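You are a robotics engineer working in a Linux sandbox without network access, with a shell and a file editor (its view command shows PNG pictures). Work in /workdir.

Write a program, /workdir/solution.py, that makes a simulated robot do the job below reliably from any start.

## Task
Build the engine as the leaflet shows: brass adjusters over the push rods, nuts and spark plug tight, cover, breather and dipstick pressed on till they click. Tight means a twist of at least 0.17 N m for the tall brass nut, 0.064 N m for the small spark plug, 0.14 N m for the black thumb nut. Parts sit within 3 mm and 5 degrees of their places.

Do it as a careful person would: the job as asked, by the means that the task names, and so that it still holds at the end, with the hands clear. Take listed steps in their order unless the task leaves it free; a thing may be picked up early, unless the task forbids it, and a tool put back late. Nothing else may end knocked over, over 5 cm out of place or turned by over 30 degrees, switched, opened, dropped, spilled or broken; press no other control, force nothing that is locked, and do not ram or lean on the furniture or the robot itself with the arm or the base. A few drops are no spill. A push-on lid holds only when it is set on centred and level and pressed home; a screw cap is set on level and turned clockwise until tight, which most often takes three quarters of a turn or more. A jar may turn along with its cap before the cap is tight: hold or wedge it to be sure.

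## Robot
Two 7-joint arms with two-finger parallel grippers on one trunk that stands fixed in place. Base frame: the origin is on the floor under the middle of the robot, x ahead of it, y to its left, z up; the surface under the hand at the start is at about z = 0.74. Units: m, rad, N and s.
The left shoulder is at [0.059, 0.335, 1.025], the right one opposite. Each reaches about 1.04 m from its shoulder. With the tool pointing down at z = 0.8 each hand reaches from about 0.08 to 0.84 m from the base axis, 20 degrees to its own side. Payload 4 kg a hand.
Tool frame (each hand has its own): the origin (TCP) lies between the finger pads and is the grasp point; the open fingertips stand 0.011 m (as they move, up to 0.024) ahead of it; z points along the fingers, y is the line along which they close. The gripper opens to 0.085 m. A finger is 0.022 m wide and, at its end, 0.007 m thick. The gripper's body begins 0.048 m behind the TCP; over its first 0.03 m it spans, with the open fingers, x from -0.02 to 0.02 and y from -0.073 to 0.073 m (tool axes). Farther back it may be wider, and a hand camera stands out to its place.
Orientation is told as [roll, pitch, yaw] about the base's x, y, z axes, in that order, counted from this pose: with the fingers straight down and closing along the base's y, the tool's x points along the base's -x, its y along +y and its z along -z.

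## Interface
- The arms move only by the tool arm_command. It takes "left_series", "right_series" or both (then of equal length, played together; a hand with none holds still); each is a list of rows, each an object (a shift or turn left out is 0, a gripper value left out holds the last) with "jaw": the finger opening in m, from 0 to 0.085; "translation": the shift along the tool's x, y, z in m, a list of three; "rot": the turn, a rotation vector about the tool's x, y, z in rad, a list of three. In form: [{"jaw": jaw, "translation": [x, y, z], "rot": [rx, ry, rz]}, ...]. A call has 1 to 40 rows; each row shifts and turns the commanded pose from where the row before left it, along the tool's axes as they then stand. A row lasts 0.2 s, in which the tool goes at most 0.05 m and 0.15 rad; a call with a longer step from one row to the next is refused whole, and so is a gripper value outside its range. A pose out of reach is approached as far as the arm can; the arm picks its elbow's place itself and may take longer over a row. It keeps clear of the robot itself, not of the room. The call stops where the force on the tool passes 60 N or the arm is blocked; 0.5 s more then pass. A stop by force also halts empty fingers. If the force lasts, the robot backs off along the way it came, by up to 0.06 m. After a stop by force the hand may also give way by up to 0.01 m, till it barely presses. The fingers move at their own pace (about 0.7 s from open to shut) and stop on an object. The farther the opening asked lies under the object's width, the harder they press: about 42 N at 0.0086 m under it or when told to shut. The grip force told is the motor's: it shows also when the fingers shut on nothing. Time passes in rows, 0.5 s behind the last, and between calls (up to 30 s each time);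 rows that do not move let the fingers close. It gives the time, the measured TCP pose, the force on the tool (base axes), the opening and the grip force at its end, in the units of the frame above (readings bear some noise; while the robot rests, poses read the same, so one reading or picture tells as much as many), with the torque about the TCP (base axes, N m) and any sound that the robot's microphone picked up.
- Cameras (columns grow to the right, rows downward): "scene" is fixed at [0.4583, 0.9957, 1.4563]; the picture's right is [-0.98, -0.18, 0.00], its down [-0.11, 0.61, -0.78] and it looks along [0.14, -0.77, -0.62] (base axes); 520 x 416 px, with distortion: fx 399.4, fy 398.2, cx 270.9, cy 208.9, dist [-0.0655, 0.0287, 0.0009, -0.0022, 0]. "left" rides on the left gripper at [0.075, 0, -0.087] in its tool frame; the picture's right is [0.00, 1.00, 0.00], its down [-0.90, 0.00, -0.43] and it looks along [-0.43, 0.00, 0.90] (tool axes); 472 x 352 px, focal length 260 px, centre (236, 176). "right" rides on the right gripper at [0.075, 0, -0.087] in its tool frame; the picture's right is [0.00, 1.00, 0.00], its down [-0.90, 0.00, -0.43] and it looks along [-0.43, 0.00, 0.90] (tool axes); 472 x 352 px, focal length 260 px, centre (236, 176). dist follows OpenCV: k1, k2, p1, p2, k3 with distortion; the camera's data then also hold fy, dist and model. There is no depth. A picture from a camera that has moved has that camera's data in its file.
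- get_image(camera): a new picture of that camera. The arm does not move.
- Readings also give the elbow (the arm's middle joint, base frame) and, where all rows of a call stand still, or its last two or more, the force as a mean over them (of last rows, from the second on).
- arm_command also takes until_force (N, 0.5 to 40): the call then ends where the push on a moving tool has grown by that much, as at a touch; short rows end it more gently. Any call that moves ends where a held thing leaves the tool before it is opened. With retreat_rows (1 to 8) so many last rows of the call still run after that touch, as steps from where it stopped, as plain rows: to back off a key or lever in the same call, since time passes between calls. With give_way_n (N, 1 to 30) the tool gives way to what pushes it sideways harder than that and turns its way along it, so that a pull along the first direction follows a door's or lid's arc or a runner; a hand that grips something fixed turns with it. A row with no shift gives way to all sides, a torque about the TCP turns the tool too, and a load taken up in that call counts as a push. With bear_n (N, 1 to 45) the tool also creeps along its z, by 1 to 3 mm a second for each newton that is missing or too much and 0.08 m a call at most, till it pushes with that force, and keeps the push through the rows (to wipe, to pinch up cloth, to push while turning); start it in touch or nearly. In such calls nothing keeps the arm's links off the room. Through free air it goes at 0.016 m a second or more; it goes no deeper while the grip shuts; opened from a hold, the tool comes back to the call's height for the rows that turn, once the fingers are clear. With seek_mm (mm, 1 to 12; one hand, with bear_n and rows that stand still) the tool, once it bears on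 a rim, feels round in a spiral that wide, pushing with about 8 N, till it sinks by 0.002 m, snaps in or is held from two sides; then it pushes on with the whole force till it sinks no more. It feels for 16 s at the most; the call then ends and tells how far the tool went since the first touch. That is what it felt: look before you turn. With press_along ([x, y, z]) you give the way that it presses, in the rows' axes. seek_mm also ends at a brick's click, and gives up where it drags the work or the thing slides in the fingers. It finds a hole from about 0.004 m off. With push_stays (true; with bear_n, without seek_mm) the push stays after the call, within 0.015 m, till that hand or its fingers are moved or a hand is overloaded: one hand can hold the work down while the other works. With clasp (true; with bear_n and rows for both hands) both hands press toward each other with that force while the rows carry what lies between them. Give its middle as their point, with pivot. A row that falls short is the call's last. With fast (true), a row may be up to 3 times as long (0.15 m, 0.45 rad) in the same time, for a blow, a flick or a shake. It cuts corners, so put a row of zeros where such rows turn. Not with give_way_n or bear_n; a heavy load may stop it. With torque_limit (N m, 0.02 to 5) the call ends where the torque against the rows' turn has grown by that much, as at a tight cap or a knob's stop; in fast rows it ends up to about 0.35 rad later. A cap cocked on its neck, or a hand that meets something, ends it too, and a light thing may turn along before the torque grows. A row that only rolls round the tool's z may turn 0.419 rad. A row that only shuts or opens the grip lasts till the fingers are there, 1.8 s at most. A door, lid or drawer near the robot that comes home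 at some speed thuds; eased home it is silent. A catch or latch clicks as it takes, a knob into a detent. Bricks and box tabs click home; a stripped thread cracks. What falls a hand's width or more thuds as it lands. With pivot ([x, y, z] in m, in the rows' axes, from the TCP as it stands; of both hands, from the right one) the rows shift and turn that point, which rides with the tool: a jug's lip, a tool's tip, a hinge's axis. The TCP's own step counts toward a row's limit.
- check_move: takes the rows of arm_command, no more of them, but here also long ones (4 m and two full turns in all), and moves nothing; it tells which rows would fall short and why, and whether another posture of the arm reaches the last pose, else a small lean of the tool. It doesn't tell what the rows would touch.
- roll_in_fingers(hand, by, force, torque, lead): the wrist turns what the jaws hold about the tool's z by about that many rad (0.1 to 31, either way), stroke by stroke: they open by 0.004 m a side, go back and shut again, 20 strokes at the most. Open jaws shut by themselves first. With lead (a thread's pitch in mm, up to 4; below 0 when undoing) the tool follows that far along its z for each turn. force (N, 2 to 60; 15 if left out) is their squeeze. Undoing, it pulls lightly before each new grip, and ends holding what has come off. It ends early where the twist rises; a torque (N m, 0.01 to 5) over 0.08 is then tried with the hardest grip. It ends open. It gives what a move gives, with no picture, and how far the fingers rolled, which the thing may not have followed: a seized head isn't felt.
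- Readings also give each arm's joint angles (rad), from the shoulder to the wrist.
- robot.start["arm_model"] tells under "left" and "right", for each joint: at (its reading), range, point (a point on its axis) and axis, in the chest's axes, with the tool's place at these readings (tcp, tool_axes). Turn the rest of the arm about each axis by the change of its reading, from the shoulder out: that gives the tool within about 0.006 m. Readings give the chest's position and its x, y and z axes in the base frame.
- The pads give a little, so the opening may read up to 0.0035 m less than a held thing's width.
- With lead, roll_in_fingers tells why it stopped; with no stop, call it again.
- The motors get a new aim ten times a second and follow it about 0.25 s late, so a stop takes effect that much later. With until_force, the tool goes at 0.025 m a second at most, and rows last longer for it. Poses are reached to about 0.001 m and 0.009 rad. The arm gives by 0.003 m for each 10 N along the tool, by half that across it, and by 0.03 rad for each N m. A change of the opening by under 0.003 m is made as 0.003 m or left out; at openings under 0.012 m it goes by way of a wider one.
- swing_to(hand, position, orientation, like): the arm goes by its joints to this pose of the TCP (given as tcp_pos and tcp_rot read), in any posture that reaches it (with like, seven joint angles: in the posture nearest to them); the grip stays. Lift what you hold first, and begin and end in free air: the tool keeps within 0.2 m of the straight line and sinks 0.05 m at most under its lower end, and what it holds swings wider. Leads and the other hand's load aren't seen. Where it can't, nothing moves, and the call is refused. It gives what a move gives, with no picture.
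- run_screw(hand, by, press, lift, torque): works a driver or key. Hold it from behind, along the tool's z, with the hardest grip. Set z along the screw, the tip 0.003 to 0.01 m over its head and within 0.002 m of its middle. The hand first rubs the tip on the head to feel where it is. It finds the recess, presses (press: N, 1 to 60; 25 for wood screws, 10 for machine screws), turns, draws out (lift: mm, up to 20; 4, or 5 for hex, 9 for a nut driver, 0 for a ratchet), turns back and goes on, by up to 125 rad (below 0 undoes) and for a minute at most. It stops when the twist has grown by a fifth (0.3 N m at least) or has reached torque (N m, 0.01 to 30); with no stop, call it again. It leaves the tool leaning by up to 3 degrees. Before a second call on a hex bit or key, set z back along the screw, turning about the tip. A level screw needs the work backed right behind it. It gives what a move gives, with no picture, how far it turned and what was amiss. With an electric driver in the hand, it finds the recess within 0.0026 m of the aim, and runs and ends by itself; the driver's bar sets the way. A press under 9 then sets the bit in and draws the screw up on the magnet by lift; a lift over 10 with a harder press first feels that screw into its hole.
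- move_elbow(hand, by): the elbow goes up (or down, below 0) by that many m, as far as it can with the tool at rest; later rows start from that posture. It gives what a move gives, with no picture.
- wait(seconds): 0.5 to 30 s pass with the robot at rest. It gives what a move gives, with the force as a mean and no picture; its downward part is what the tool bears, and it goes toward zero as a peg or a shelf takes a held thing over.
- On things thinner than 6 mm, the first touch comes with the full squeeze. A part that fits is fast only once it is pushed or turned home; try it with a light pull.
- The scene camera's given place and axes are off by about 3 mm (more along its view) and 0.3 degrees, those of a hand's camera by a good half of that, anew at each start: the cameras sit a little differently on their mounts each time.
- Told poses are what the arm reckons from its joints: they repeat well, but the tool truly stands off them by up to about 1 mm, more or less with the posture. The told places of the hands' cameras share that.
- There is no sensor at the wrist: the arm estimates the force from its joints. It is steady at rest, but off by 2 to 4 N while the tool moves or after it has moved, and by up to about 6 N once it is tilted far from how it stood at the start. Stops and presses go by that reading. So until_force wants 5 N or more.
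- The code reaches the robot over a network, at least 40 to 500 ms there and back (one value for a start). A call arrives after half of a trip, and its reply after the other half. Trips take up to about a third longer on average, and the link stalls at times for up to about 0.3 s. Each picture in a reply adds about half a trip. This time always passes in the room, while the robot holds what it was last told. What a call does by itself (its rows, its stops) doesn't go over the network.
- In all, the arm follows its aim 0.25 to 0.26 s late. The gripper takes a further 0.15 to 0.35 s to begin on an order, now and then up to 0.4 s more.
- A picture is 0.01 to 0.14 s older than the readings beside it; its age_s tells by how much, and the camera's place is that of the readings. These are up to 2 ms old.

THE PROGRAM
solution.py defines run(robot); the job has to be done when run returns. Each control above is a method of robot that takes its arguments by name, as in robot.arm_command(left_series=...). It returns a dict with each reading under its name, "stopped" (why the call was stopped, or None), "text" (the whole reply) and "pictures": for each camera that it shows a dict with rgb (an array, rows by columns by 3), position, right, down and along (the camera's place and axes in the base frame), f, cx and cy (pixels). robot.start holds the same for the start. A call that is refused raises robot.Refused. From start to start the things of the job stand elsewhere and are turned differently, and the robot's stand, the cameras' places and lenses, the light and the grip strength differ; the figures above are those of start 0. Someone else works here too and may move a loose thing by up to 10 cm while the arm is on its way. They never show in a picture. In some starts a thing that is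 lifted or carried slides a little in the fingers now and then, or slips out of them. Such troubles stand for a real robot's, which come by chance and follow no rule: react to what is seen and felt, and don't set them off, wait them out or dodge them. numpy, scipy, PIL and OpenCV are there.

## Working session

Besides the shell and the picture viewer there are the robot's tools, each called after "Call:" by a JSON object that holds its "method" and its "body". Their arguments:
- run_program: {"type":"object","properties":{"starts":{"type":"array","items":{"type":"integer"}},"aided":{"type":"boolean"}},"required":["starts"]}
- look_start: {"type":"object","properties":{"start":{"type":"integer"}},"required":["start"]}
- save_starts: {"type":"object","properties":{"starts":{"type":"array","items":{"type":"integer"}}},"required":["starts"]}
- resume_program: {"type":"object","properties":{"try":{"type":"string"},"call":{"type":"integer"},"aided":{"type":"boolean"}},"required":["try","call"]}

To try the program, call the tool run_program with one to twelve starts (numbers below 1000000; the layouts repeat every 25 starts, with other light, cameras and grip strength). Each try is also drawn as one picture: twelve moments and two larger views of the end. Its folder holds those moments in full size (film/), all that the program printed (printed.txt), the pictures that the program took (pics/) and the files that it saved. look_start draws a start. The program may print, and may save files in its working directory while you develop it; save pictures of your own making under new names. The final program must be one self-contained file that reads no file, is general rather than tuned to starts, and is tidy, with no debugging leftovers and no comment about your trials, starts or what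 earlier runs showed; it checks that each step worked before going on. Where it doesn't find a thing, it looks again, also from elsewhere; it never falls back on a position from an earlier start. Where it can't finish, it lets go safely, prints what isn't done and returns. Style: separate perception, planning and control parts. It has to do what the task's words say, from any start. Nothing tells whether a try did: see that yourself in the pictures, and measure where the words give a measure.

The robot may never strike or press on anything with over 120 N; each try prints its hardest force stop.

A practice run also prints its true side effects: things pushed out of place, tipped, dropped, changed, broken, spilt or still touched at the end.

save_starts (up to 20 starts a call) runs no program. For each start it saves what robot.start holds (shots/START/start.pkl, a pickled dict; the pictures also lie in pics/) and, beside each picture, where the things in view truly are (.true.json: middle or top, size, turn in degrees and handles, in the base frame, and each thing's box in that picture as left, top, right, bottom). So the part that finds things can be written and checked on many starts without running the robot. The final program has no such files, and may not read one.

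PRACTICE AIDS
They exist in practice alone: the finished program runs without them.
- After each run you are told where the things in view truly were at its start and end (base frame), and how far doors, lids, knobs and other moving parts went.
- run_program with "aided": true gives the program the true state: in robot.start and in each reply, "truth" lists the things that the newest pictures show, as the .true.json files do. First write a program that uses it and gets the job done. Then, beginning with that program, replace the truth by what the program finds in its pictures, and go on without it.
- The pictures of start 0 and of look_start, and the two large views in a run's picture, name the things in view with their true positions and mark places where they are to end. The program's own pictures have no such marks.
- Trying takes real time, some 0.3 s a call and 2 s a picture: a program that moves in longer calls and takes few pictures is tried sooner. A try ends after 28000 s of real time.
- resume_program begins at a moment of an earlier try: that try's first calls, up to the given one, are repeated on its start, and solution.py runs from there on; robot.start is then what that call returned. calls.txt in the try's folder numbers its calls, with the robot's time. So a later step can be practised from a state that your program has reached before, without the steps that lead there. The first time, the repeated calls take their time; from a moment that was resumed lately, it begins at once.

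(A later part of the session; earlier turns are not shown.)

```bash
cd /workdir; ls -la . src dev runs; wc -l src/*.py dev/*.py
```

```text
.:
total 76
drwxr-xr-x  8 agent agent  4096 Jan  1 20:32 .
drwxr-xr-x 22 root  root   4096 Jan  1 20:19 ..
drwxr-xr-x  2 agent agent  4096 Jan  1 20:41 dev
-rw-r--r--  1 agent agent   704 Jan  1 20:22 listtruth.py
drwxr-xr-x  2 agent agent  4096 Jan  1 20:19 pics
drwxr-xr-x 10 agent agent  4096 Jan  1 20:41 runs
drwxr-xr-x 14 agent agent  4096 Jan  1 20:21 shots
-rw-r--r--  1 agent agent 35184 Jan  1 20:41 solution.py
drwxr-xr-x  2 agent agent  4096 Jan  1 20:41 src
drwxr-xr-x  3 agent agent  4096 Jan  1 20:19 start0

dev:
total 56
drwxr-xr-x 2 agent agent 4096 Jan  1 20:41 .
drwxr-xr-x 8 agent agent 4096 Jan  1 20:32 ..
-rw-r--r-- 1 agent agent 4259 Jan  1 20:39 ba.py
-rwxr-xr-x 1 agent agent  120 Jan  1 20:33 build.sh
-rw-r--r-- 1 agent agent 2504 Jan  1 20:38 cal_engine.py
-rw-r--r-- 1 agent agent  785 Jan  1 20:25 ex1.py
-rw-r--r-- 1 agent agent 2061 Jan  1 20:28 ex2.py
-rw-r--r-- 1 agent agent 1061 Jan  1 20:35 ex3.py
-rw-r--r-- 1 agent agent 1224 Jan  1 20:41 ex4.py
-rw-r--r-- 1 agent agent 2803 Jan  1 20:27 exlib.py
-rw-r--r-- 1 agent agent 1010 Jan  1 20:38 tools.py
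-rw-r--r-- 1 agent agent 3084 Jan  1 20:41 util.py
-rw-r--r-- 1 agent agent 3149 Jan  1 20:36 vis.py

runs:
total 40
drwxr-xr-x 10 agent agent 4096 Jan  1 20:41 .
drwxr-xr-x  8 agent agent 4096 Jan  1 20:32 ..
drwxr-xr-x  3 agent agent 4096 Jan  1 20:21 002_start1
drwxr-xr-x  4 agent agent 4096 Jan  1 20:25 003_start0
drwxr-xr-x  4 agent agent 4096 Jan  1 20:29 004_start0
drwxr-xr-x  4 agent agent 4096 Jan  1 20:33 005_start0
drwxr-xr-x  4 agent agent 4096 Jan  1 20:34 006_start0
drwxr-xr-x  4 agent agent 4096 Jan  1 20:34 007_start0
drwxr-xr-x  4 agent agent 4096 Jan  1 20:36 008_start0
drwxr-xr-x  4 agent agent 4096 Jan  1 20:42 009_start0

src:
total 48
drwxr-xr-x 2 agent agent 4096 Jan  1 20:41 .
drwxr-xr-x 8 agent agent 4096 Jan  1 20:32 ..
-rw-r--r-- 1 agent agent 2995 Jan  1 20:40 10_geometry.py
-rw-r--r-- 1 agent agent 7546 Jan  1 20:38 20_shapes.py
-rw-r--r-- 1 agent agent  914 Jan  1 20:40 25_gripper.py
-rw-r--r-- 1 agent agent 3310 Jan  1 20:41 30_parts.py
-rw-r--r-- 1 agent agent 8089 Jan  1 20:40 40_vision.py
-rw-r--r-- 1 agent agent 3908 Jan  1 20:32 50_kinematics.py
-rw-r--r-- 1 agent agent 4114 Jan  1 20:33 70_control.py
   99 src/10_geometry.py
  158 src/20_shapes.py
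   19 src/25_gripper.py
   62 src/30_parts.py
  158 src/40_vision.py
   76 src/50_kinematics.py
   92 src/70_control.py
   61 dev/ba.py
   42 dev/cal_engine.py
   16 dev/ex1.py
   34 dev/ex2.py
   14 dev/ex3.py
   22 dev/ex4.py
   53 dev/exlib.py
   18 dev/tools.py
   46 dev/util.py
   58 dev/vis.py
 1028 total
```

```bash
cd /workdir; cat src/10_geometry.py src/20_shapes.py src/25_gripper.py
```

```text
import itertools
import math
from dataclasses import dataclass, field
from functools import cached_property, lru_cache

import cv2
import numpy as np
from scipy import ndimage
from scipy.spatial.transform import Rotation

# =============================================================================
# Geometry. Poses are 4 x 4 matrices in the base frame; lengths are in metres.
# =============================================================================

MM = 1e-3
DEG = math.pi / 180
UP = np.array([0.0, 0.0, 1.0])
FINGERS_DOWN = np.diag([-1.0, 1.0, -1.0, 1.0])


class Trouble(Exception):
    """A step did not go as planned."""


def pose(position=(0, 0, 0), rotation=np.eye(3)):
    matrix = np.eye(4)
    matrix[:3, :3] = rotation
    matrix[:3, 3] = position
    return matrix


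def shift(x=0.0, y=0.0, z=0.0):
    return pose((x, y, z))


def turn(x=0.0, y=0.0, z=0.0):
    """The pose that turns by this rotation vector."""
    return pose(rotation=cv2.Rodrigues(np.array([x, y, z], float))[0])


def inverse(frame):
    return pose(-frame[:3, :3].T @ frame[:3, 3], frame[:3, :3].T)


def apply(frame, points):
    return np.asarray(points) @ frame[:3, :3].T + frame[:3, 3]


def unit(vectors):
    return vectors / np.maximum(np.linalg.norm(vectors, axis=-1, keepdims=True), 1e-12)


def wrap(angle, period=2 * math.pi):
    return (angle + period / 2) % period - period / 2


def rotation_vector(frame):
    return Rotation.from_matrix(frame[:3, :3]).as_rotvec()


def yaw_of(frame):
    return math.atan2(frame[1, 0], frame[0, 0])


def tilt_of(frame):
    """The angle between the frame's z and the vertical."""
    return math.acos(np.clip(frame[2, 2], -1, 1))


def gap(first, second):
    """The distance and the angle between two poses."""
    step = inverse(first) @ second
    return np.linalg.norm(step[:3, 3]), np.linalg.norm(rotation_vector(step))


def swing(start, end):
    """The shortest rotation vector that takes one direction to another."""
    axis = np.cross(start, end)
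    return unit(axis) * math.atan2(np.linalg.norm(axis), np.dot(start, end))


def tool_pose(position, yaw=0.0, pitch=0.0):
    """Fingers down, turned by yaw; a pitch above 0 points the camera more steeply down."""
    return shift(*position) @ turn(z=yaw) @ turn(y=pitch) @ FINGERS_DOWN


def at_height(frame, z):
    return shift(z=z - frame[2, 3]) @ frame


def glide(start, end, step=0.045, step_angle=0.14, extra_turns=0):
    """Poses on the straight way to end; z swings the short way while the tool rolls about it."""
    lean = swing(start[:3, 2], end[:3, 2])
    roll = yaw_of(inverse(turn(*lean) @ start) @ end) + 2 * math.pi * extra_turns
    way = end[:3, 3] - start[:3, 3]
    count = max(1, math.ceil(max(np.linalg.norm(way) / step,
                                 math.hypot(np.linalg.norm(lean), roll) / step_angle)))
    return [pose(start[:3, 3] + way * s, (turn(*lean * s) @ start @ turn(z=roll * s))[:3, :3])
            for s in np.arange(1, count + 1) / count]


# =============================================================================
# Shapes: what the camera looks for and what the hand keeps clear of.
# =============================================================================

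def rounded_outline(half, corner):
    """The corners, anticlockwise, of a rectangle with rounded corners; a circle at most."""
    angles = (np.arange(24) + 0.5) * math.pi / 12
    spokes = np.stack([np.cos(angles), np.sin(angles)], 1)
    if corner == 0:
        return np.sign(spokes[::6]) * half
    return np.sign(spokes) * (np.array(half) - corner) + spokes * corner


def along_outline(outline, spacing):
    """Evenly spread points on a closed outline, with the direction that it runs there."""
    sides = np.roll(outline, -1, 0) - outline
    ends = np.cumsum(np.linalg.norm(sides, axis=1))
    count = max(10, round(ends[-1] / spacing))
    runs = (np.arange(count) + 0.5) * ends[-1] / count
    side = np.searchsorted(ends, runs)
    tangents = unit(sides[side])
    return np.roll(outline, -1, 0)[side] - tangents * (ends[side] - runs)[:, None], tangents


def lifted(flat, z=0.0):
    return np.column_stack([flat, np.broadcast_to(z, len(flat))])


class Solid:
    """A prism along its own z with a rounded rectangle as its section. Sizes are given in mm.

    edges names those that show well: t(op rim), b(ottom rim) and s(ides). With no height
    it is a hole or a mark on a face that looks up.
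    """

    def __init__(self, xs, ys, zs, corner=0.0, colour=None, edges="tbs", frame=np.eye(4)):
        bounds = np.array([xs, ys, zs], float) * MM
        self.frame = frame @ shift(*bounds.mean(1))
        self.to_local = inverse(self.frame)
        self.half = (bounds[:, 1] - bounds[:, 0]) / 2
        self.corner, self.colour, self.edges = corner * MM, colour, edges
        self.outline = rounded_outline(self.half[:2], self.corner)
        sides = unit(np.roll(self.outline, -1, 0) - self.outline)
        self.normals = np.vstack([np.cross(lifted(sides), UP), UP, -UP])
        self.offsets = np.r_[np.sum(self.normals[:-2, :2] * self.outline, 1), self.half[2], self.half[2]]

    def distance(self, points):
        """How far the points lie outside; below 0 inside."""
        beyond = np.abs(apply(self.to_local, points)) - self.half
        flat = beyond[..., :2] + self.corner
        aside = (np.linalg.norm(np.maximum(flat, 0), axis=-1) + np.minimum(flat.max(-1), 0)
                 - self.corner)
        above = beyond[..., 2]
        return (np.hypot(np.maximum(aside, 0), np.maximum(above, 0))
                + np.minimum(np.maximum(aside, above), 0))

    def hides(self, points, eye):
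        """Which of the points it hides from the eye."""
        inside = self.offsets - 0.25 * MM
        start = apply(self.to_local, points) @ self.normals.T - inside
        end = apply(self.to_local, eye) @ self.normals.T - inside
        with np.errstate(divide="ignore", invalid="ignore"):
            crossing = start / (start - end)
        enters = np.where(start > 0, np.where(end < 0, crossing, 2.0), 0.0).max(1)
        leaves = np.where((start <= 0) & (end > 0), crossing, 1.0).min(1)
        return enters < leaves

    def edge_samples(self, spacing):
        """Rows of point, tangent and the normals of the two faces that meet there, and
        whether the edge is a crease, which shows inside the silhouette too."""
        rows = []
        points, tangents = along_outline(self.outline, spacing)
        outward = np.cross(lifted(tangents), UP)
        for name, side in (("t", 1), ("b", -1)):
            if name in self.edges:
                cap = np.tile(UP * side, (len(points), 1))
                rows.append([lifted(points, side * self.half[2]), lifted(tangents),
                             outward if self.half[2] else cap, cap, np.ones(len(points), bool)])
        if "s" in self.edges:
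            count, walls = max(1, round(2 * self.half[2] / spacing)), self.normals[:-2]
            for z in ((np.arange(count) + 0.5) * 2 / count - 1) * self.half[2]:
                rows.append([lifted(self.outline, z), np.tile(UP, (len(walls), 1)), walls,
                             np.roll(walls, 1, 0), np.zeros(len(walls), bool)])
        return [[apply(self.frame, row[0])] + [v @ self.frame[:3, :3].T for v in row[1:4]] + [row[4]]
                for row in rows]

    def face_samples(self, spacing, inset=0.0):
        """Points spread over the surface, at least inset from its edges, and their normals."""
        def spread(half):
            count = max(2, math.ceil(2 * (half - inset) / spacing) + 1)
            return np.linspace(-1, 1, count) * max(half - inset, 0)
        rim, tangents = along_outline(self.outline, spacing)
        points = [lifted(rim, z) for z in spread(self.half[2])] if self.half[2] else []
        normals = [np.cross(lifted(tangents), UP)] * len(points)
        grid = np.array(list(itertools.product(spread(self.half[0]), spread(self.half[1]))))
        grid = grid[(grid @ self.normals[:-2, :2].T <= self.offsets[:-2] - inset + 1e-6).all(1)]
        grid = np.vstack([grid, [[0, 0]]])
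        for side in (1, -1) if self.half[2] else (1,):
            points.append(lifted(grid, side * self.half[2]))
            normals.append(np.tile(UP * side, (len(grid), 1)))
        return apply(self.frame, np.vstack(points)), np.vstack(normals) @ self.frame[:3, :3].T


def rod(diameter, zs, x=0.0, y=0.0, **looks):
    radius = diameter / 2
    return Solid((x - radius, x + radius), (y - radius, y + radius), zs, radius, **looks)


def hole(diameter, z, x=0.0, y=0.0, colour=None):
    return rod(diameter, (z, z), x, y, colour=colour, edges="t")


class Shape:
    """Solids that make up one thing, with samples of its edges."""

    def __init__(self, *solids, spacing=1.5):
        self.solids, self.spacing = solids, spacing * MM
        self.bodies = [solid for solid in solids if solid.half[2] > 0]
        rows = [row for solid in solids for row in solid.edge_samples(self.spacing)]
        self.edges = [np.concatenate(column) for column in zip(*rows)]
        self.hull = np.vstack([apply(body.frame, lifted(body.outline, side * body.half[2]))
                               for body in self.bodies or solids for side in (1, -1)])
        self.middle = (self.hull.min(0) + self.hull.max(0)) / 2
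        self.radius = np.linalg.norm(self.hull - self.middle, axis=1).max()

    def distance(self, points):
        return np.min([body.distance(points) for body in self.bodies], 0)

    def hides(self, points, eye):
        return np.any([np.zeros(len(points), bool)] + [b.hides(points, eye) for b in self.bodies], 0)

    def visible_edges(self, eye):
        """The edge points that show from the eye, and their tangents."""
        points, tangents, first, second, crease = self.edges
        facing = [np.sum(normals * (eye - points), 1) > 0 for normals in (first, second)]
        shown = np.flatnonzero(np.where(crease, facing[0] | facing[1], facing[0] ^ facing[1]))
        shown = shown[~self.hides(points[shown], eye)]
        return points[shown], tangents[shown]


@dataclass(eq=False)
class Thing:
    """A shape at a pose."""
    shape: Shape
    pose: np.ndarray

    def distance(self, points):
        return self.shape.distance(apply(inverse(self.pose), points))

    def hides(self, points, eye):
        to_local = inverse(self.pose)
        return self.shape.hides(apply(to_local, points), apply(to_local, eye))

    @property
    def middle(self):
        return apply(self.pose, self.shape.middle)


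# --- The gripper, in the tool's frame ---

ALONG_Y = turn(x=math.pi / 2)  # for solids that lie on their side: their z runs along -y
BOTH_FINGERS = (ALONG_Y, turn(z=math.pi) @ ALONG_Y)
FULLY_OPEN = 0.085
CAMERA_AXES = (turn(y=-25.49 * DEG) @ turn(z=math.pi / 2))[:3, :3]
CAMERA_MOUNT = {"left": pose((0.0739, 0.0002, -0.0884), CAMERA_AXES),
                "right": pose((0.0754, 0.0013, -0.0870), CAMERA_AXES)}
OPEN_PADS = Shape(*[solid for frame in BOTH_FINGERS for solid in (
    Solid((-10.9, 10.9), (-35, 10.5), (42.7, 44.2), 2.5, frame=frame),
    Solid((-10.9, 10.9), (-35, 10.5), (44.2, 49.5), 2.5, frame=frame, edges="ts"),
    Solid((-14, 14), (-60, -24.5), (42, 72), frame=frame, edges=""))], spacing=1.0)


def fingertip(opening):
    """How far the fingertips stand ahead of the TCP; they advance on an arc as they close."""
    return math.sqrt(0.0575 ** 2 - (opening / 2 - 0.0056) ** 2) - 0.0335
```

```bash
cd /workdir; cat src/30_parts.py src/40_vision.py
```

```text
# --- The kit. A part's frame has its origin under the middle of its bore or axis, and lies
# --- parallel to the engine's once the part is fitted: z up, the push rods toward -x.

TABLE = 0.74
STUDS = [(x, y) for x in (30, -30) for y in (40, -40)]
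VALVE_LINES = (10.5, -10.5)


def flange(zs, **looks):
    return Solid((-60, 46), (-52, 52), zs, 8, **looks)


def flange_holes(z, colour=None):
    return [hole(6.5, z, x, y, colour) for x, y in STUDS]


def window(z, colour=None):
    return Solid((-51.3, -34.7), (-18.2, 18.2), (z, z), 3, colour, "t")


def gasket(colour):
    return Shape(flange((0, 1.5), colour=colour, edges="t"), hole(41.3, 1.5), window(1.5),
                 *flange_holes(1.5), spacing=2.5)


CRANKCASE = Shape(
    Solid((-79, 70), (-143, 124), (0, 6), colour="red", edges="tb"),
    Solid((-68, 58), (-62, 62), (6, 70), 14, "metal", ""),
    Solid((-54, 54), (-128, -50), (6, 46), 12, "metal", ""),
    flange((70, 80), colour="metal", edges="t"),
    rod(40.5, (80, 117), colour="metal", edges="ts"),
    rod(73.5, (-101.7, -77.7), 0, 46.7, colour="black", frame=ALONG_Y),
    rod(20, (-110, -62), 0, 46.7, edges="", frame=ALONG_Y),
    rod(19.8, (46, 94.7), -32, -108, edges="ts"), hole(10.7, 94.7, -32, -108),
    rod(18, (46, 68), 30, -108, edges="ts"), rod(9.6, (68, 80), 30, -108, edges=""),
    *[hole(10.7, 80, -43, y) for y in VALVE_LINES],
    *[rod(5.5, (80, 177), x, y, edges="ts") for x, y in STUDS], spacing=3)
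FOLLOWER = Shape(rod(10.8, (0, 28), colour="metal"), rod(11.6, (10.5, 13), colour="black", edges="tb"), spacing=1)
BASE_GASKET = gasket("yellow")
HEAD_GASKET = gasket("copper")
BARREL = Shape(flange((0, 56), colour="black", edges="t"), hole(41.3, 56), hole(44.5, 56), window(56),
               *flange_holes(56), spacing=2.5)
HEAD = Shape(flange((0, 26), colour="metal", edges="t"), *flange_holes(26, "black"), hole(10, 26, 30, 0, "black"),
             Solid((-58, 14), (-24, 24), (26, 34), 4, "metal", ""),
             Solid((-55, 11), (-21, 21), (34, 42), 3, "metal", "t"),
             Solid((-52.5, 8.5), (-18.5, 18.5), (42, 42), edges="t"),
             rod(5.5, (42, 69), -22, 0, edges="ts"), spacing=2.5)
NUT = Shape(rod(14, (0, 17), colour="yellow"), rod(22, (17, 30), colour="yellow"), spacing=1.2)
SPARK_PLUG = Shape(rod(10, (0, 10), edges="bs"), rod(17, (10, 21), colour="metal", edges="s"),
                   rod(13, (21, 57), colour="white", edges="ts"), rod(6, (57, 66), edges="ts"))
PUSH_ROD = Shape(rod(5.5, (0, 92), colour="metal"))
ROCKER = Shape(Solid((-8, 8), (-6.5, 6.5), (0, 30), 1.5, "metal", "ts"), hole(6, 30),
               *[Solid((-22, 26.5), (y - 4, y + 4), (20, 27), colour="black", edges="t") for y in VALVE_LINES],
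               *[rod(7.5, (27, 30), -20, y, colour="yellow", edges="t") for y in VALVE_LINES], spacing=1.2)
THUMB_NUT = Shape(rod(21, (0, 14), colour="black"), spacing=1.2)
COVER = Shape(Solid((-36, 36), (-24, 24), (0, 44), 4, "red"), spacing=2)
DIPSTICK = Shape(rod(5, (0, 35), colour="metal", edges="s"), rod(11, (35, 43), colour="black", edges="bs"),
                 rod(20, (43, 64), colour="yellow"), spacing=1.2)
BREATHER = Shape(rod(18, (0, 8), colour="black", edges="bs"), rod(28, (8, 26), colour="blue", edges="bs"),
                 rod(29, (26, 29), colour="metal", edges="t"), spacing=1.2)


# =============================================================================
# Perception: pictures, and fitting shapes to their edges.
# =============================================================================

class Picture:
    """A picture with its camera's pose. screens are the things known to block the view."""

    def __init__(self, data, correction=np.eye(4), screens=()):
        axes = np.column_stack([data["right"], data["down"], data["along"]])
        self.stand_at(pose(data["position"], Rotation.from_matrix(axes).as_matrix()) @ correction)
        self.focal = data["f"]
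        self.centre = np.array([data["cx"], data["cy"]]) - 0.5
        self.rgb = np.asarray(data["rgb"], np.float32)
        self.size = np.array(self.rgb.shape[1::-1])
        self.tones = cv2.GaussianBlur(np.log(self.rgb + 25), (0, 0), 0.5)
        self.screens = list(screens)

    def stand_at(self, camera):
        self.camera, self.eye, self.to_camera = camera, camera[:3, 3], inverse(camera)

    def project(self, points):
        local = apply(self.to_camera, points)
        return local[..., :2] / np.maximum(local[..., 2:], 1e-3) * self.focal + self.centre

    def on_level(self, pixels, z):
        """Where the rays through these pixels come to this height."""
        flat = (np.asarray(pixels, float) - self.centre) / self.focal
        rays = np.concatenate([flat, np.ones_like(flat[..., :1])], -1) @ self.camera[:3, :3].T
        return self.eye + rays * (z - self.eye[2]) / np.minimum(rays[..., 2:], -1e-3)

    def shows(self, points, border=3):
        pixels = self.project(points)
        shown = ((pixels > border) & (pixels < self.size - 1 - border)).all(1)
        for screen in self.screens:
            shown[shown] = ~screen.hides(points[shown], self.eye)
        return shown

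    def outline(self, shape, place):
        """The edge points of the shape that show, with their pixels and normals in the picture."""
        points, tangents = shape.visible_edges(apply(inverse(place), self.eye))
        shown = self.shows(apply(place, points))
        points, tangents = points[shown], tangents[shown]
        pixels = self.project(apply(place, points))
        runs = unit(self.project(apply(place, points + 0.1 * MM * tangents)) - pixels)
        return points, pixels, runs[:, ::-1] * [1, -1]

    @cached_property
    def edge_maps(self):
        """For each of twelve normals, how clearly an edge runs across it at each pixel."""
        across, down = (cv2.Scharr(self.tones, cv2.CV_32F, *d) / 32 for d in ((1, 0), (0, 1)))
        xx, xy, yy = ((a * b).sum(2) for a, b in ((across, across), (across, down), (down, down)))
        angles = np.arange(12) * math.pi / 6
        maps = [((xx - yy) * math.cos(a) + 2 * xy * math.sin(a)) / (xx + yy + 0.06 ** 2) for a in angles]
        return np.array([cv2.GaussianBlur(m, (0, 0), 0.8) for m in maps])

    def look_up(self, maps, layers, points):
        """The maps' values, each point in its own layer, where the points fall."""
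        pixels = np.clip(np.rint(self.project(points)), 0, self.size - 1).astype(int)
        return maps[layers, pixels[..., 1], pixels[..., 0]]

    def edge_scores(self, shape, place, shifts):
        """How well the shape's edges lie on the picture's after each of the shifts."""
        points, _, normals = self.outline(shape, place)
        if len(points) < 8:
            return np.zeros(len(shifts))
        some = slice(None, None, math.ceil(len(points) / 160))
        layers = np.rint(np.arctan2(normals[some, 1], normals[some, 0]) * 12 / math.pi).astype(int) % 12
        return self.look_up(self.edge_maps, layers, apply(place, points[some]) + shifts[:, None]).mean(1)

    def nearest_edges(self, pixels, normals, reach):
        """For each pixel, how far along its normal an edge lies, and how clear that is (0 to 1)."""
        steps = np.arange(-2 * math.ceil(reach) - 2, 2 * math.ceil(reach) + 3) / 2
        lines = pixels[:, None] + steps[:, None] * normals[:, None]
        aside = normals[:, None, ::-1] * [1, -1]
        profiles = sum(sample(self.tones, lines + k * aside) for k in (-0.8, 0, 0.8)) / 3
        slopes = np.linalg.norm(profiles[:, 2:] - profiles[:, :-2], axis=2)
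        before, here, after = slopes[:, :-2], slopes[:, 1:-1], slopes[:, 2:]
        clarity = np.where((here >= before) & (here > after), here ** 2 / (here ** 2 + 0.12 ** 2), 0)
        offsets = steps[2:-2] + 0.25 * (after - before) / np.maximum(2 * here - before - after, 1e-6)
        best = np.argmax(clarity * np.sqrt(here) * np.exp(-(steps[2:-2] / reach) ** 2), 1)
        rows = np.arange(len(pixels))
        return np.clip(offsets[rows, best], -reach - 1, reach + 1), clarity[rows, best]


def sample(image, pixels):
    """The image's values at an array (rows by columns by 2) of pixels."""
    return cv2.remap(image, pixels.astype(np.float32), None, cv2.INTER_LINEAR,
                     borderMode=cv2.BORDER_REPLICATE)


@dataclass
class Fit:
    pose: np.ndarray
    support: float  # the share of the shape's edges that the pictures show where expected
    points: int


def fit(shape, guess, pictures, freedom, about=None, reaches=(4, 3, 2, 1.5, 1.5)):
    """Moves the shape from the guess until its edges lie on those of the pictures.

    freedom is the spread allowed in three shifts and three turns, in the axes of about
    (by default the base's, at the shape's middle); 0 holds that one fixed.
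    """
    about = shift(*apply(guess, shape.middle)) if about is None else about
    held, spread = inverse(about) @ guess, np.array(freedom, float)
    basis = np.diag(spread)[spread > 0]

    def placed(values):
        twist = values @ basis
        return about @ shift(*twist[:3]) @ turn(*twist[3:]) @ held

    def measure(values, reach):
        slopes, offsets, clarity = [np.zeros((0, len(basis)))], [np.zeros(0)], [np.zeros(0)]
        for picture in pictures:
            points, pixels, normals = picture.outline(shape, placed(values))
            if len(points):
                moved = [picture.project(apply(placed(values + 0.01 * nudge), points)) - pixels
                         for nudge in np.eye(len(basis))]
                slopes.append(np.sum(np.array(moved) * normals, 2).T / 0.01)
                found = picture.nearest_edges(pixels, normals, reach)
                offsets.append(found[0])
                clarity.append(found[1])
        return np.vstack(slopes), np.concatenate(offsets), np.concatenate(clarity)

    values = np.zeros(len(basis))
    for reach in reaches:
        slopes, offsets, clarity = measure(values, reach)
        step = np.zeros(len(basis))
        for _ in range(4):
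            weights = clarity / (1 + ((offsets - slopes @ step) / (0.4 * reach)) ** 2) ** 2
            step = np.linalg.solve(slopes.T * weights @ slopes + np.eye(len(basis)),
                                   slopes.T @ (weights * offsets) - values)
        values = values + step
    _, offsets, clarity = measure(values, 1.5)
    support = np.sum(clarity * np.exp(-offsets ** 2)) / max(len(offsets), 1)
    return Fit(placed(values), float(support), len(offsets))


def grid(spans, step, axes=np.eye(3)):
    """Shifts on a grid that reaches this far to both sides along each of the axes."""
    lines = [np.arange(-round(span / step), round(span / step) + 1) * step for span in spans]
    return np.array(list(itertools.product(*lines))) @ axes[:, :len(spans)].T


def calibrate(side, shots):
    """How a hand's camera truly sits on its mount, from where the open fingers show in it."""
    pictures = []
    for shot in shots:
        picture = Picture(shot)
        picture.stand_at(CAMERA_MOUNT[side])
        pictures.append(picture)
    shifts = grid([7 * MM] * 3, 0.7 * MM)
    scores = sum(picture.edge_scores(OPEN_PADS, np.eye(4), shifts) for picture in pictures)
    found = fit(OPEN_PADS, shift(*shifts[np.argmax(scores)]), pictures, [20 * MM] * 3 + [0.003] * 3,
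                reaches=(2, 1.5, 1.5, 1.5))
    return inverse(CAMERA_MOUNT[side]) @ inverse(found.pose) @ CAMERA_MOUNT[side], found.support
```

```bash
cd /workdir; cat src/50_kinematics.py src/70_control.py dev/util.py dev/ex4.py
```

```text
# =============================================================================
# Planning: what the arms can reach.
# =============================================================================

class Kinematics:
    """One arm as shoulder, elbow and wrist, with the elbow free to swivel about their line."""

    LIMITS = np.array([3.05, 2.19, 3.05, 2.53, 3.05, 2.04, 3.05])
    UPPER_ARM, FOREARM, HAND = 0.4208, 0.3143, 0.309

    def __init__(self, start, side):
        chest = np.array(start["chest position"])
        points = np.array(start["arm_model"][side]["point"]) + chest
        self.shoulder = np.array([points[0, 0], points[0, 1], points[1, 2]])
        self.outward = 1 if side == "left" else -1
        self.signs = np.array([-1, 1, 1, 1, 1, 1, 1] if side == "left" else [1, 1, -1, 1, -1, 1, -1])

    def _triangle(self, tools):
        wrist = tools[:, :3, 3] - self.HAND * tools[:, :3, 2]
        span = np.linalg.norm(wrist - self.shoulder, axis=1)
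        along = (wrist - self.shoulder) / span[:, None]
        upward = unit(UP - along * along[:, 2:])
        return wrist, span, along, upward, self.outward * np.cross(upward, along)

    def swivel(self, tool, elbow):
        """How far the elbow leans outward from its highest place."""
        _, _, _, upward, sideways = self._triangle(tool[None])
        arm = elbow - self.shoulder
        return math.atan2(arm @ sideways[0], arm @ upward[0])

    def solve(self, tools, swivel=0.3):
        """Joint angles, reach to spare, elbow and wrist for each of the tool poses."""
        tools = np.asarray(tools).reshape(-1, 4, 4)
        wrist, span, along, upward, sideways = self._triangle(tools)
        spare = self.UPPER_ARM + self.FOREARM - span
        span = np.clip(span, 0.15, self.UPPER_ARM + self.FOREARM - 0.001)
        foot = (self.UPPER_ARM ** 2 - self.FOREARM ** 2 + span ** 2) / (2 * span)
        height = np.sqrt(self.UPPER_ARM ** 2 - foot ** 2)
        out = math.cos(swivel) * upward + math.sin(swivel) * sideways
        upper = along * foot[:, None] + out * height[:, None]
        fore = unit(along * span[:, None] - upper)
        hinge = unit(np.cross(upper, fore))
        hand = np.stack([np.cross(hinge, fore), hinge, fore], 1) @ tools[:, :3, :3]
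        heading = np.arctan2(upper[:, 1], upper[:, 0])
        level = np.stack([-np.sin(heading), np.cos(heading), 0 * heading], 1)
        angles = np.stack([
            heading,
            np.arccos(np.clip(unit(upper)[:, 2], -1, 1)),
            np.arctan2(np.sum(np.cross(level, hinge) * unit(upper), 1), np.sum(level * hinge, 1)),
            np.arccos(np.clip(np.sum(unit(upper) * fore, 1), -1, 1)),
            np.arctan2(hand[:, 1, 2], hand[:, 0, 2]),
            np.arccos(np.clip(hand[:, 2, 2], -1, 1)),
            np.arctan2(-hand[:, 2, 1], hand[:, 2, 0])], 1)
        return angles * self.signs, spare, self.shoulder + upper, wrist

    def ease(self, tools, roll_matters=True):
        """From 1 (comfortable) down to 0 (at the arm's limits) and below, for each tool pose."""
        angles, spare, _, _ = self.solve(tools)
        room = self.LIMITS - np.abs(angles)
        terms = [(spare - 0.008) / 0.04, (room[:, 3] - 0.1) / 0.3, (room[:, 4] - 0.7) / 0.6,
                 (room[:, 5] - 0.05) / 0.2, (angles[:, 5] - 0.3) / 0.3]
        if roll_matters:
            terms.append((room[:, 6] - 0.2) / 0.5)
        return np.minimum(np.min(terms, 0), 1.0)

    def unwound(self, start, roll, end):
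        """The extra turns for glide that keep the last joint, now at roll, off its stops."""
        best = []
        for turns in (0, 1, -1):
            poses = [start] + glide(start, end, extra_turns=turns)
            rolls = np.unwrap(self.solve(poses)[0][:, 6])
            rolls += roll - rolls[0]
            best.append((max(np.abs(rolls[1:]).max(), self.LIMITS[6] - 0.1), len(poses), turns))
        return min(best)[2]


# =============================================================================
# Control: one arm with its gripper and camera.
# =============================================================================

class Hand:
    """Moves one tool through poses of the base frame and keeps its latest readings."""

    ROWS_PER_CALL = 40

    def __init__(self, robot, side):
        self.robot, self.side = robot, side
        self.kinematics = Kinematics(robot.start, side)
        self.read(robot.start)
        self.aim = self.pose.copy()
        self.jaw = self.opening

    def read(self, reply):
        def reading(name):
            return np.array(reply[f"{self.side}_{name}"], float)
        self.reply = reply
        facing = Rotation.from_euler("xyz", reading("tcp_rot")).as_matrix()
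        self.pose = pose(reading("tcp_pos"), facing) @ FINGERS_DOWN
        self.force = reading("contact_force")
        self.opening = float(reading("grip_width"))
        self.joints = reading("joint angles")
        self.elbow = reading("elbow")
        return reply

    def call(self, control, **arguments):
        """One of the robot's own skills; it leaves the aim where the tool then stands."""
        reply = self.read(getattr(self.robot, control)(hand=self.side, **arguments))
        self.aim = self.pose.copy()
        return reply

    def rows(self, poses, jaw=None):
        rows, last = [], self.aim
        for target in poses:
            step = inverse(last) @ target
            rows.append({"translation": step[:3, 3].tolist(), "rot": rotation_vector(step).tolist()})
            last = target
        if jaw is not None:
            rows[0]["jaw"] = self.jaw = float(np.clip(jaw, 0, 0.085))
        return rows

    def send(self, poses, jaw=None, **options):
        """One call through these poses. True if it ran to its end and the tool followed."""
        series = {f"{self.side}_series": self.rows(poses, jaw)}
        self.read(self.robot.arm_command(**series, **options))
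        distance, angle = gap(poses[-1], self.pose)
        followed = not self.reply["stopped"] and distance < 3 * MM and angle < 0.03
        self.aim = poses[-1].copy() if followed else self.pose.copy()
        return followed

    def follow(self, poses, jaw=None):
        """Goes through free air along these poses and comes to rest at the last."""
        poses = list(poses) + [poses[-1]]
        calls = math.ceil(len(poses) / self.ROWS_PER_CALL)
        for part in np.array_split(np.array(poses), calls):
            if not self.send(list(part), jaw):
                distance, angle = gap(part[-1], self.pose)
                if self.reply["stopped"] or distance > 15 * MM or angle > 0.1:
                    raise Trouble(f"the {self.side} arm fell short: {self.reply['stopped']}")
                self.send(glide(self.aim, part[-1]) + [part[-1]])
            jaw = None

    def move(self, *targets, jaw=None, step=0.045):
        """Straight from target to target, rolling the way that the wrist allows."""
        poses, last, roll = [], self.aim, self.joints[6]
        for target in targets:
            turns = self.kinematics.unwound(last, roll, target)
            leg = glide(last, target, step, extra_turns=turns)
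            rolls = np.unwrap(self.kinematics.solve([last] + leg)[0][:, 6])
            poses, last, roll = poses + leg, target, roll + rolls[-1] - rolls[0]
        self.follow(poses, jaw)

    def trim(self, target, tolerance=0.4 * MM, tries=3):
        """Works off the small error that is left after a move."""
        for _ in range(tries):
            distance, angle = gap(self.pose, target)
            if distance < tolerance and angle < 0.006:
                break
            error = inverse(self.pose) @ target
            goal = self.aim @ pose(0.8 * error[:3, 3]) @ turn(*0.8 * rotation_vector(error))
            self.send(glide(self.aim, goal) + [goal])
        self.aim = target.copy() if gap(self.pose, target)[0] < 2 * tolerance else self.pose.copy()

    def grip(self, jaw):
        aim = self.aim
        self.send([aim], jaw)
        return self.opening

import pickle
CAM={'left':np.array([.0739,.0002,-.0884]),'right':np.array([.0754,.0013,-.087])}
CAMA=np.array([-.4303,0,.9027])
def lookpose(h,t,d,yaw,pitch):
    T=tool_pose((0,0,0),yaw*DEG,pitch*DEG)
    return shift(*(np.array(t)-T[:3,:3]@(CAMA*d+CAM[h.side])))@T
def snap(h,name,side=None):
    o=h.robot.get_image(camera=side or h.side); p=o['pictures'][side or h.side]
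    pickle.dump({'pic':p,'T':h.pose,'w':h.opening,'truth':o.get('truth'),'o':{k:v for k,v in o.items() if k not in('pictures','arm_model')}},open(name+'.pkl','wb')); return p
def st(h,tag=''):
    o=h.reply
    extra=[l for l in o['text'].split('\n') if not l.startswith(('left_','right_','chest','t:'))]
    print(tag,h.side[0],(h.pose[:3,3]*1e3).round(1),'F',h.force,'w %.1f'%(h.opening*1e3),'g',o[h.side+'_grasp_force'],'t',o['t'],'|',o['stopped'],extra)
def hop(h,T,z=.97,**k):
    h.move(at_height(h.aim,max(z,h.aim[2,3])),at_height(T,max(z,T[2,3])),T,**k)

CORR={'left':shift(.66e-3,-3.25e-3,.35e-3)@turn(.5e-3,-1.5e-3,-1e-3),'right':shift(-2.56e-3,-1.47e-3,-1.82e-3)@turn(-1.83e-3,1.8e-3,.7e-3)}
E0=shift(.57,.1,.74)
def fingers_screen(h):
    w=h.opening*500; t=fingertip(h.opening)*1e3
    return Thing(Shape(*[s for fr in BOTH_FINGERS for s in (Solid((-11.5,11.5),(t-38,t+.5),(w-.3,w+7.5),frame=fr),Solid((-8,8),(t-40,t-6),(w+6,w+14),frame=fr),Solid((-19,19),(-80,t-37),(w,w+30),frame=fr))],spacing=50),h.pose)
def pic(h,name):
    d=snap(h,name); return Picture(d,CORR[h.side],[fingers_screen(h)])
def ps(T): return '%s rot %s'%((T[:3,3]*1e3).round(1),(rotation_vector(T)/DEG).round(1))
def locate(h,shape,T,name,yaw,pitch=10,d=.19,free=(3e-3,3e-3,0,0,0,.05),z=.97):
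    hop(h,lookpose(h,apply(T,shape.middle),d,yaw,pitch),z=z,jaw=.085); p=pic(h,name)
    sh=grid([.004,.004],.0007); T=shift(*sh[np.argmax(p.edge_scores(shape,T,sh))])@T
    f=fit(shape,T,[p],free,reaches=(3,2,1.5,1.5)); print(name,ps(f.pose),round(f.support,2)); return f.pose
def inhand(h,shape,G,name):
    p=pic(h,name); T=h.pose@inverse(G)
    f=fit(shape,T,[p],(2e-3,.5e-3,2e-3,.02,.03,.01),about=h.pose@shift(z=.015),reaches=(3,2,1.5,1.5)); print(name,'moved in hand',ps(inverse(h.pose)@f.pose@G),round(f.support,2),f.points); return inverse(f.pose)@h.pose
def touch(h,depth,force=6,step=.001,**k):
    n=int(min(40,math.ceil(depth/step))); a=h.aim
    return h.send([shift(z=-depth*(i+1)/n)@a for i in range(n)],until_force=force,**k)
def grasp(x,y,tipz,yaw,w,pitch=0):
    """tool pose in the part frame: fingertips at tipz (mm) when closed on width w"""
    return tool_pose((x*MM,y*MM,tipz*MM),yaw*DEG,pitch*DEG)@shift(z=-fingertip(w*MM))
def pick(h,T,w,pre=14,squeeze=10,z=.97):
    hop(h,shift(z=.035)@T,z=z,jaw=(w+pre)*MM); h.move(T,step=.015); h.trim(T); st(h,'at'); h.grip(max(0,w-squeeze)*MM); st(h,'grip')
    got=h.pose.copy(); h.move(shift(z=.03)@T,step=.01); st(h,'lift'); return got
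def truth(h,name):
    for c in (h.side,'scene'):
        o=h.robot.get_image(camera=c)
        t=[(t['centre'],t['yaw'],t['tilt']) for t in o.get('truth',[]) if name in t['name']]
        if t: print('TRUTH',name,t); return
def run(robot):
    L=Hand(robot,'left'); R=Hand(robot,'right')
    L.move(tool_pose([.35,.45,1.05],90*DEG))
    for k,(F,gy) in enumerate([(shift(.645,-.145,.74),-90),(shift(.632,-.007,.746),-180)]):
        F=locate(R,FOLLOWER,F,f'fol{k}',gy,0,.17 if k==0 else .2,free=(3e-3,3e-3,0,0,0,0))
        G=grasp(0,0,18,gy,11)
        if k: G=shift(x=.003)@G
        got=pick(R,F@G,11,pre=10); G=inverse(F)@got
        R.move(at_height(R.aim,.9))
        G=inhand(R,FOLLOWER,G,f'folh{k}')
        G=turn(z=(-90-gy)*DEG)@G
        seat=E0@shift(-.043,.0105*(1,-1)[k],.080)
        T=shift(z=.003)@seat@G
        hop(R,shift(z=.02)@T); R.move(T,step=.01); R.trim(T); st(R,'over'); pic(R,f'folo{k}')
        touch(R,.024); st(R,'touch'); print('foot z',(R.pose@inverse(G))[2,3]-.74)
        R.grip(.018); st(R,'open'); R.move(at_height(R.aim,.97)); pic(R,f'fold{k}'); truth(R,'follower')
    R.move(tool_pose([.4,-.35,1.05],-90*DEG))
    P=locate(L,BASE_GASKET,shift(.703,.338,.752)@turn(z=3*DEG),'g0',90)
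    # one finger in the window, one at the near edge
    G=grasp(-55.6,0,-3,90,9)
    got=pick(L,P@G,9,pre=8,squeeze=3); G=inverse(P)@got
    L.move(at_height(L.aim,.9)); st(L); inhand(L,BASE_GASKET,G,'gh'); truth(L,'yellow')
```

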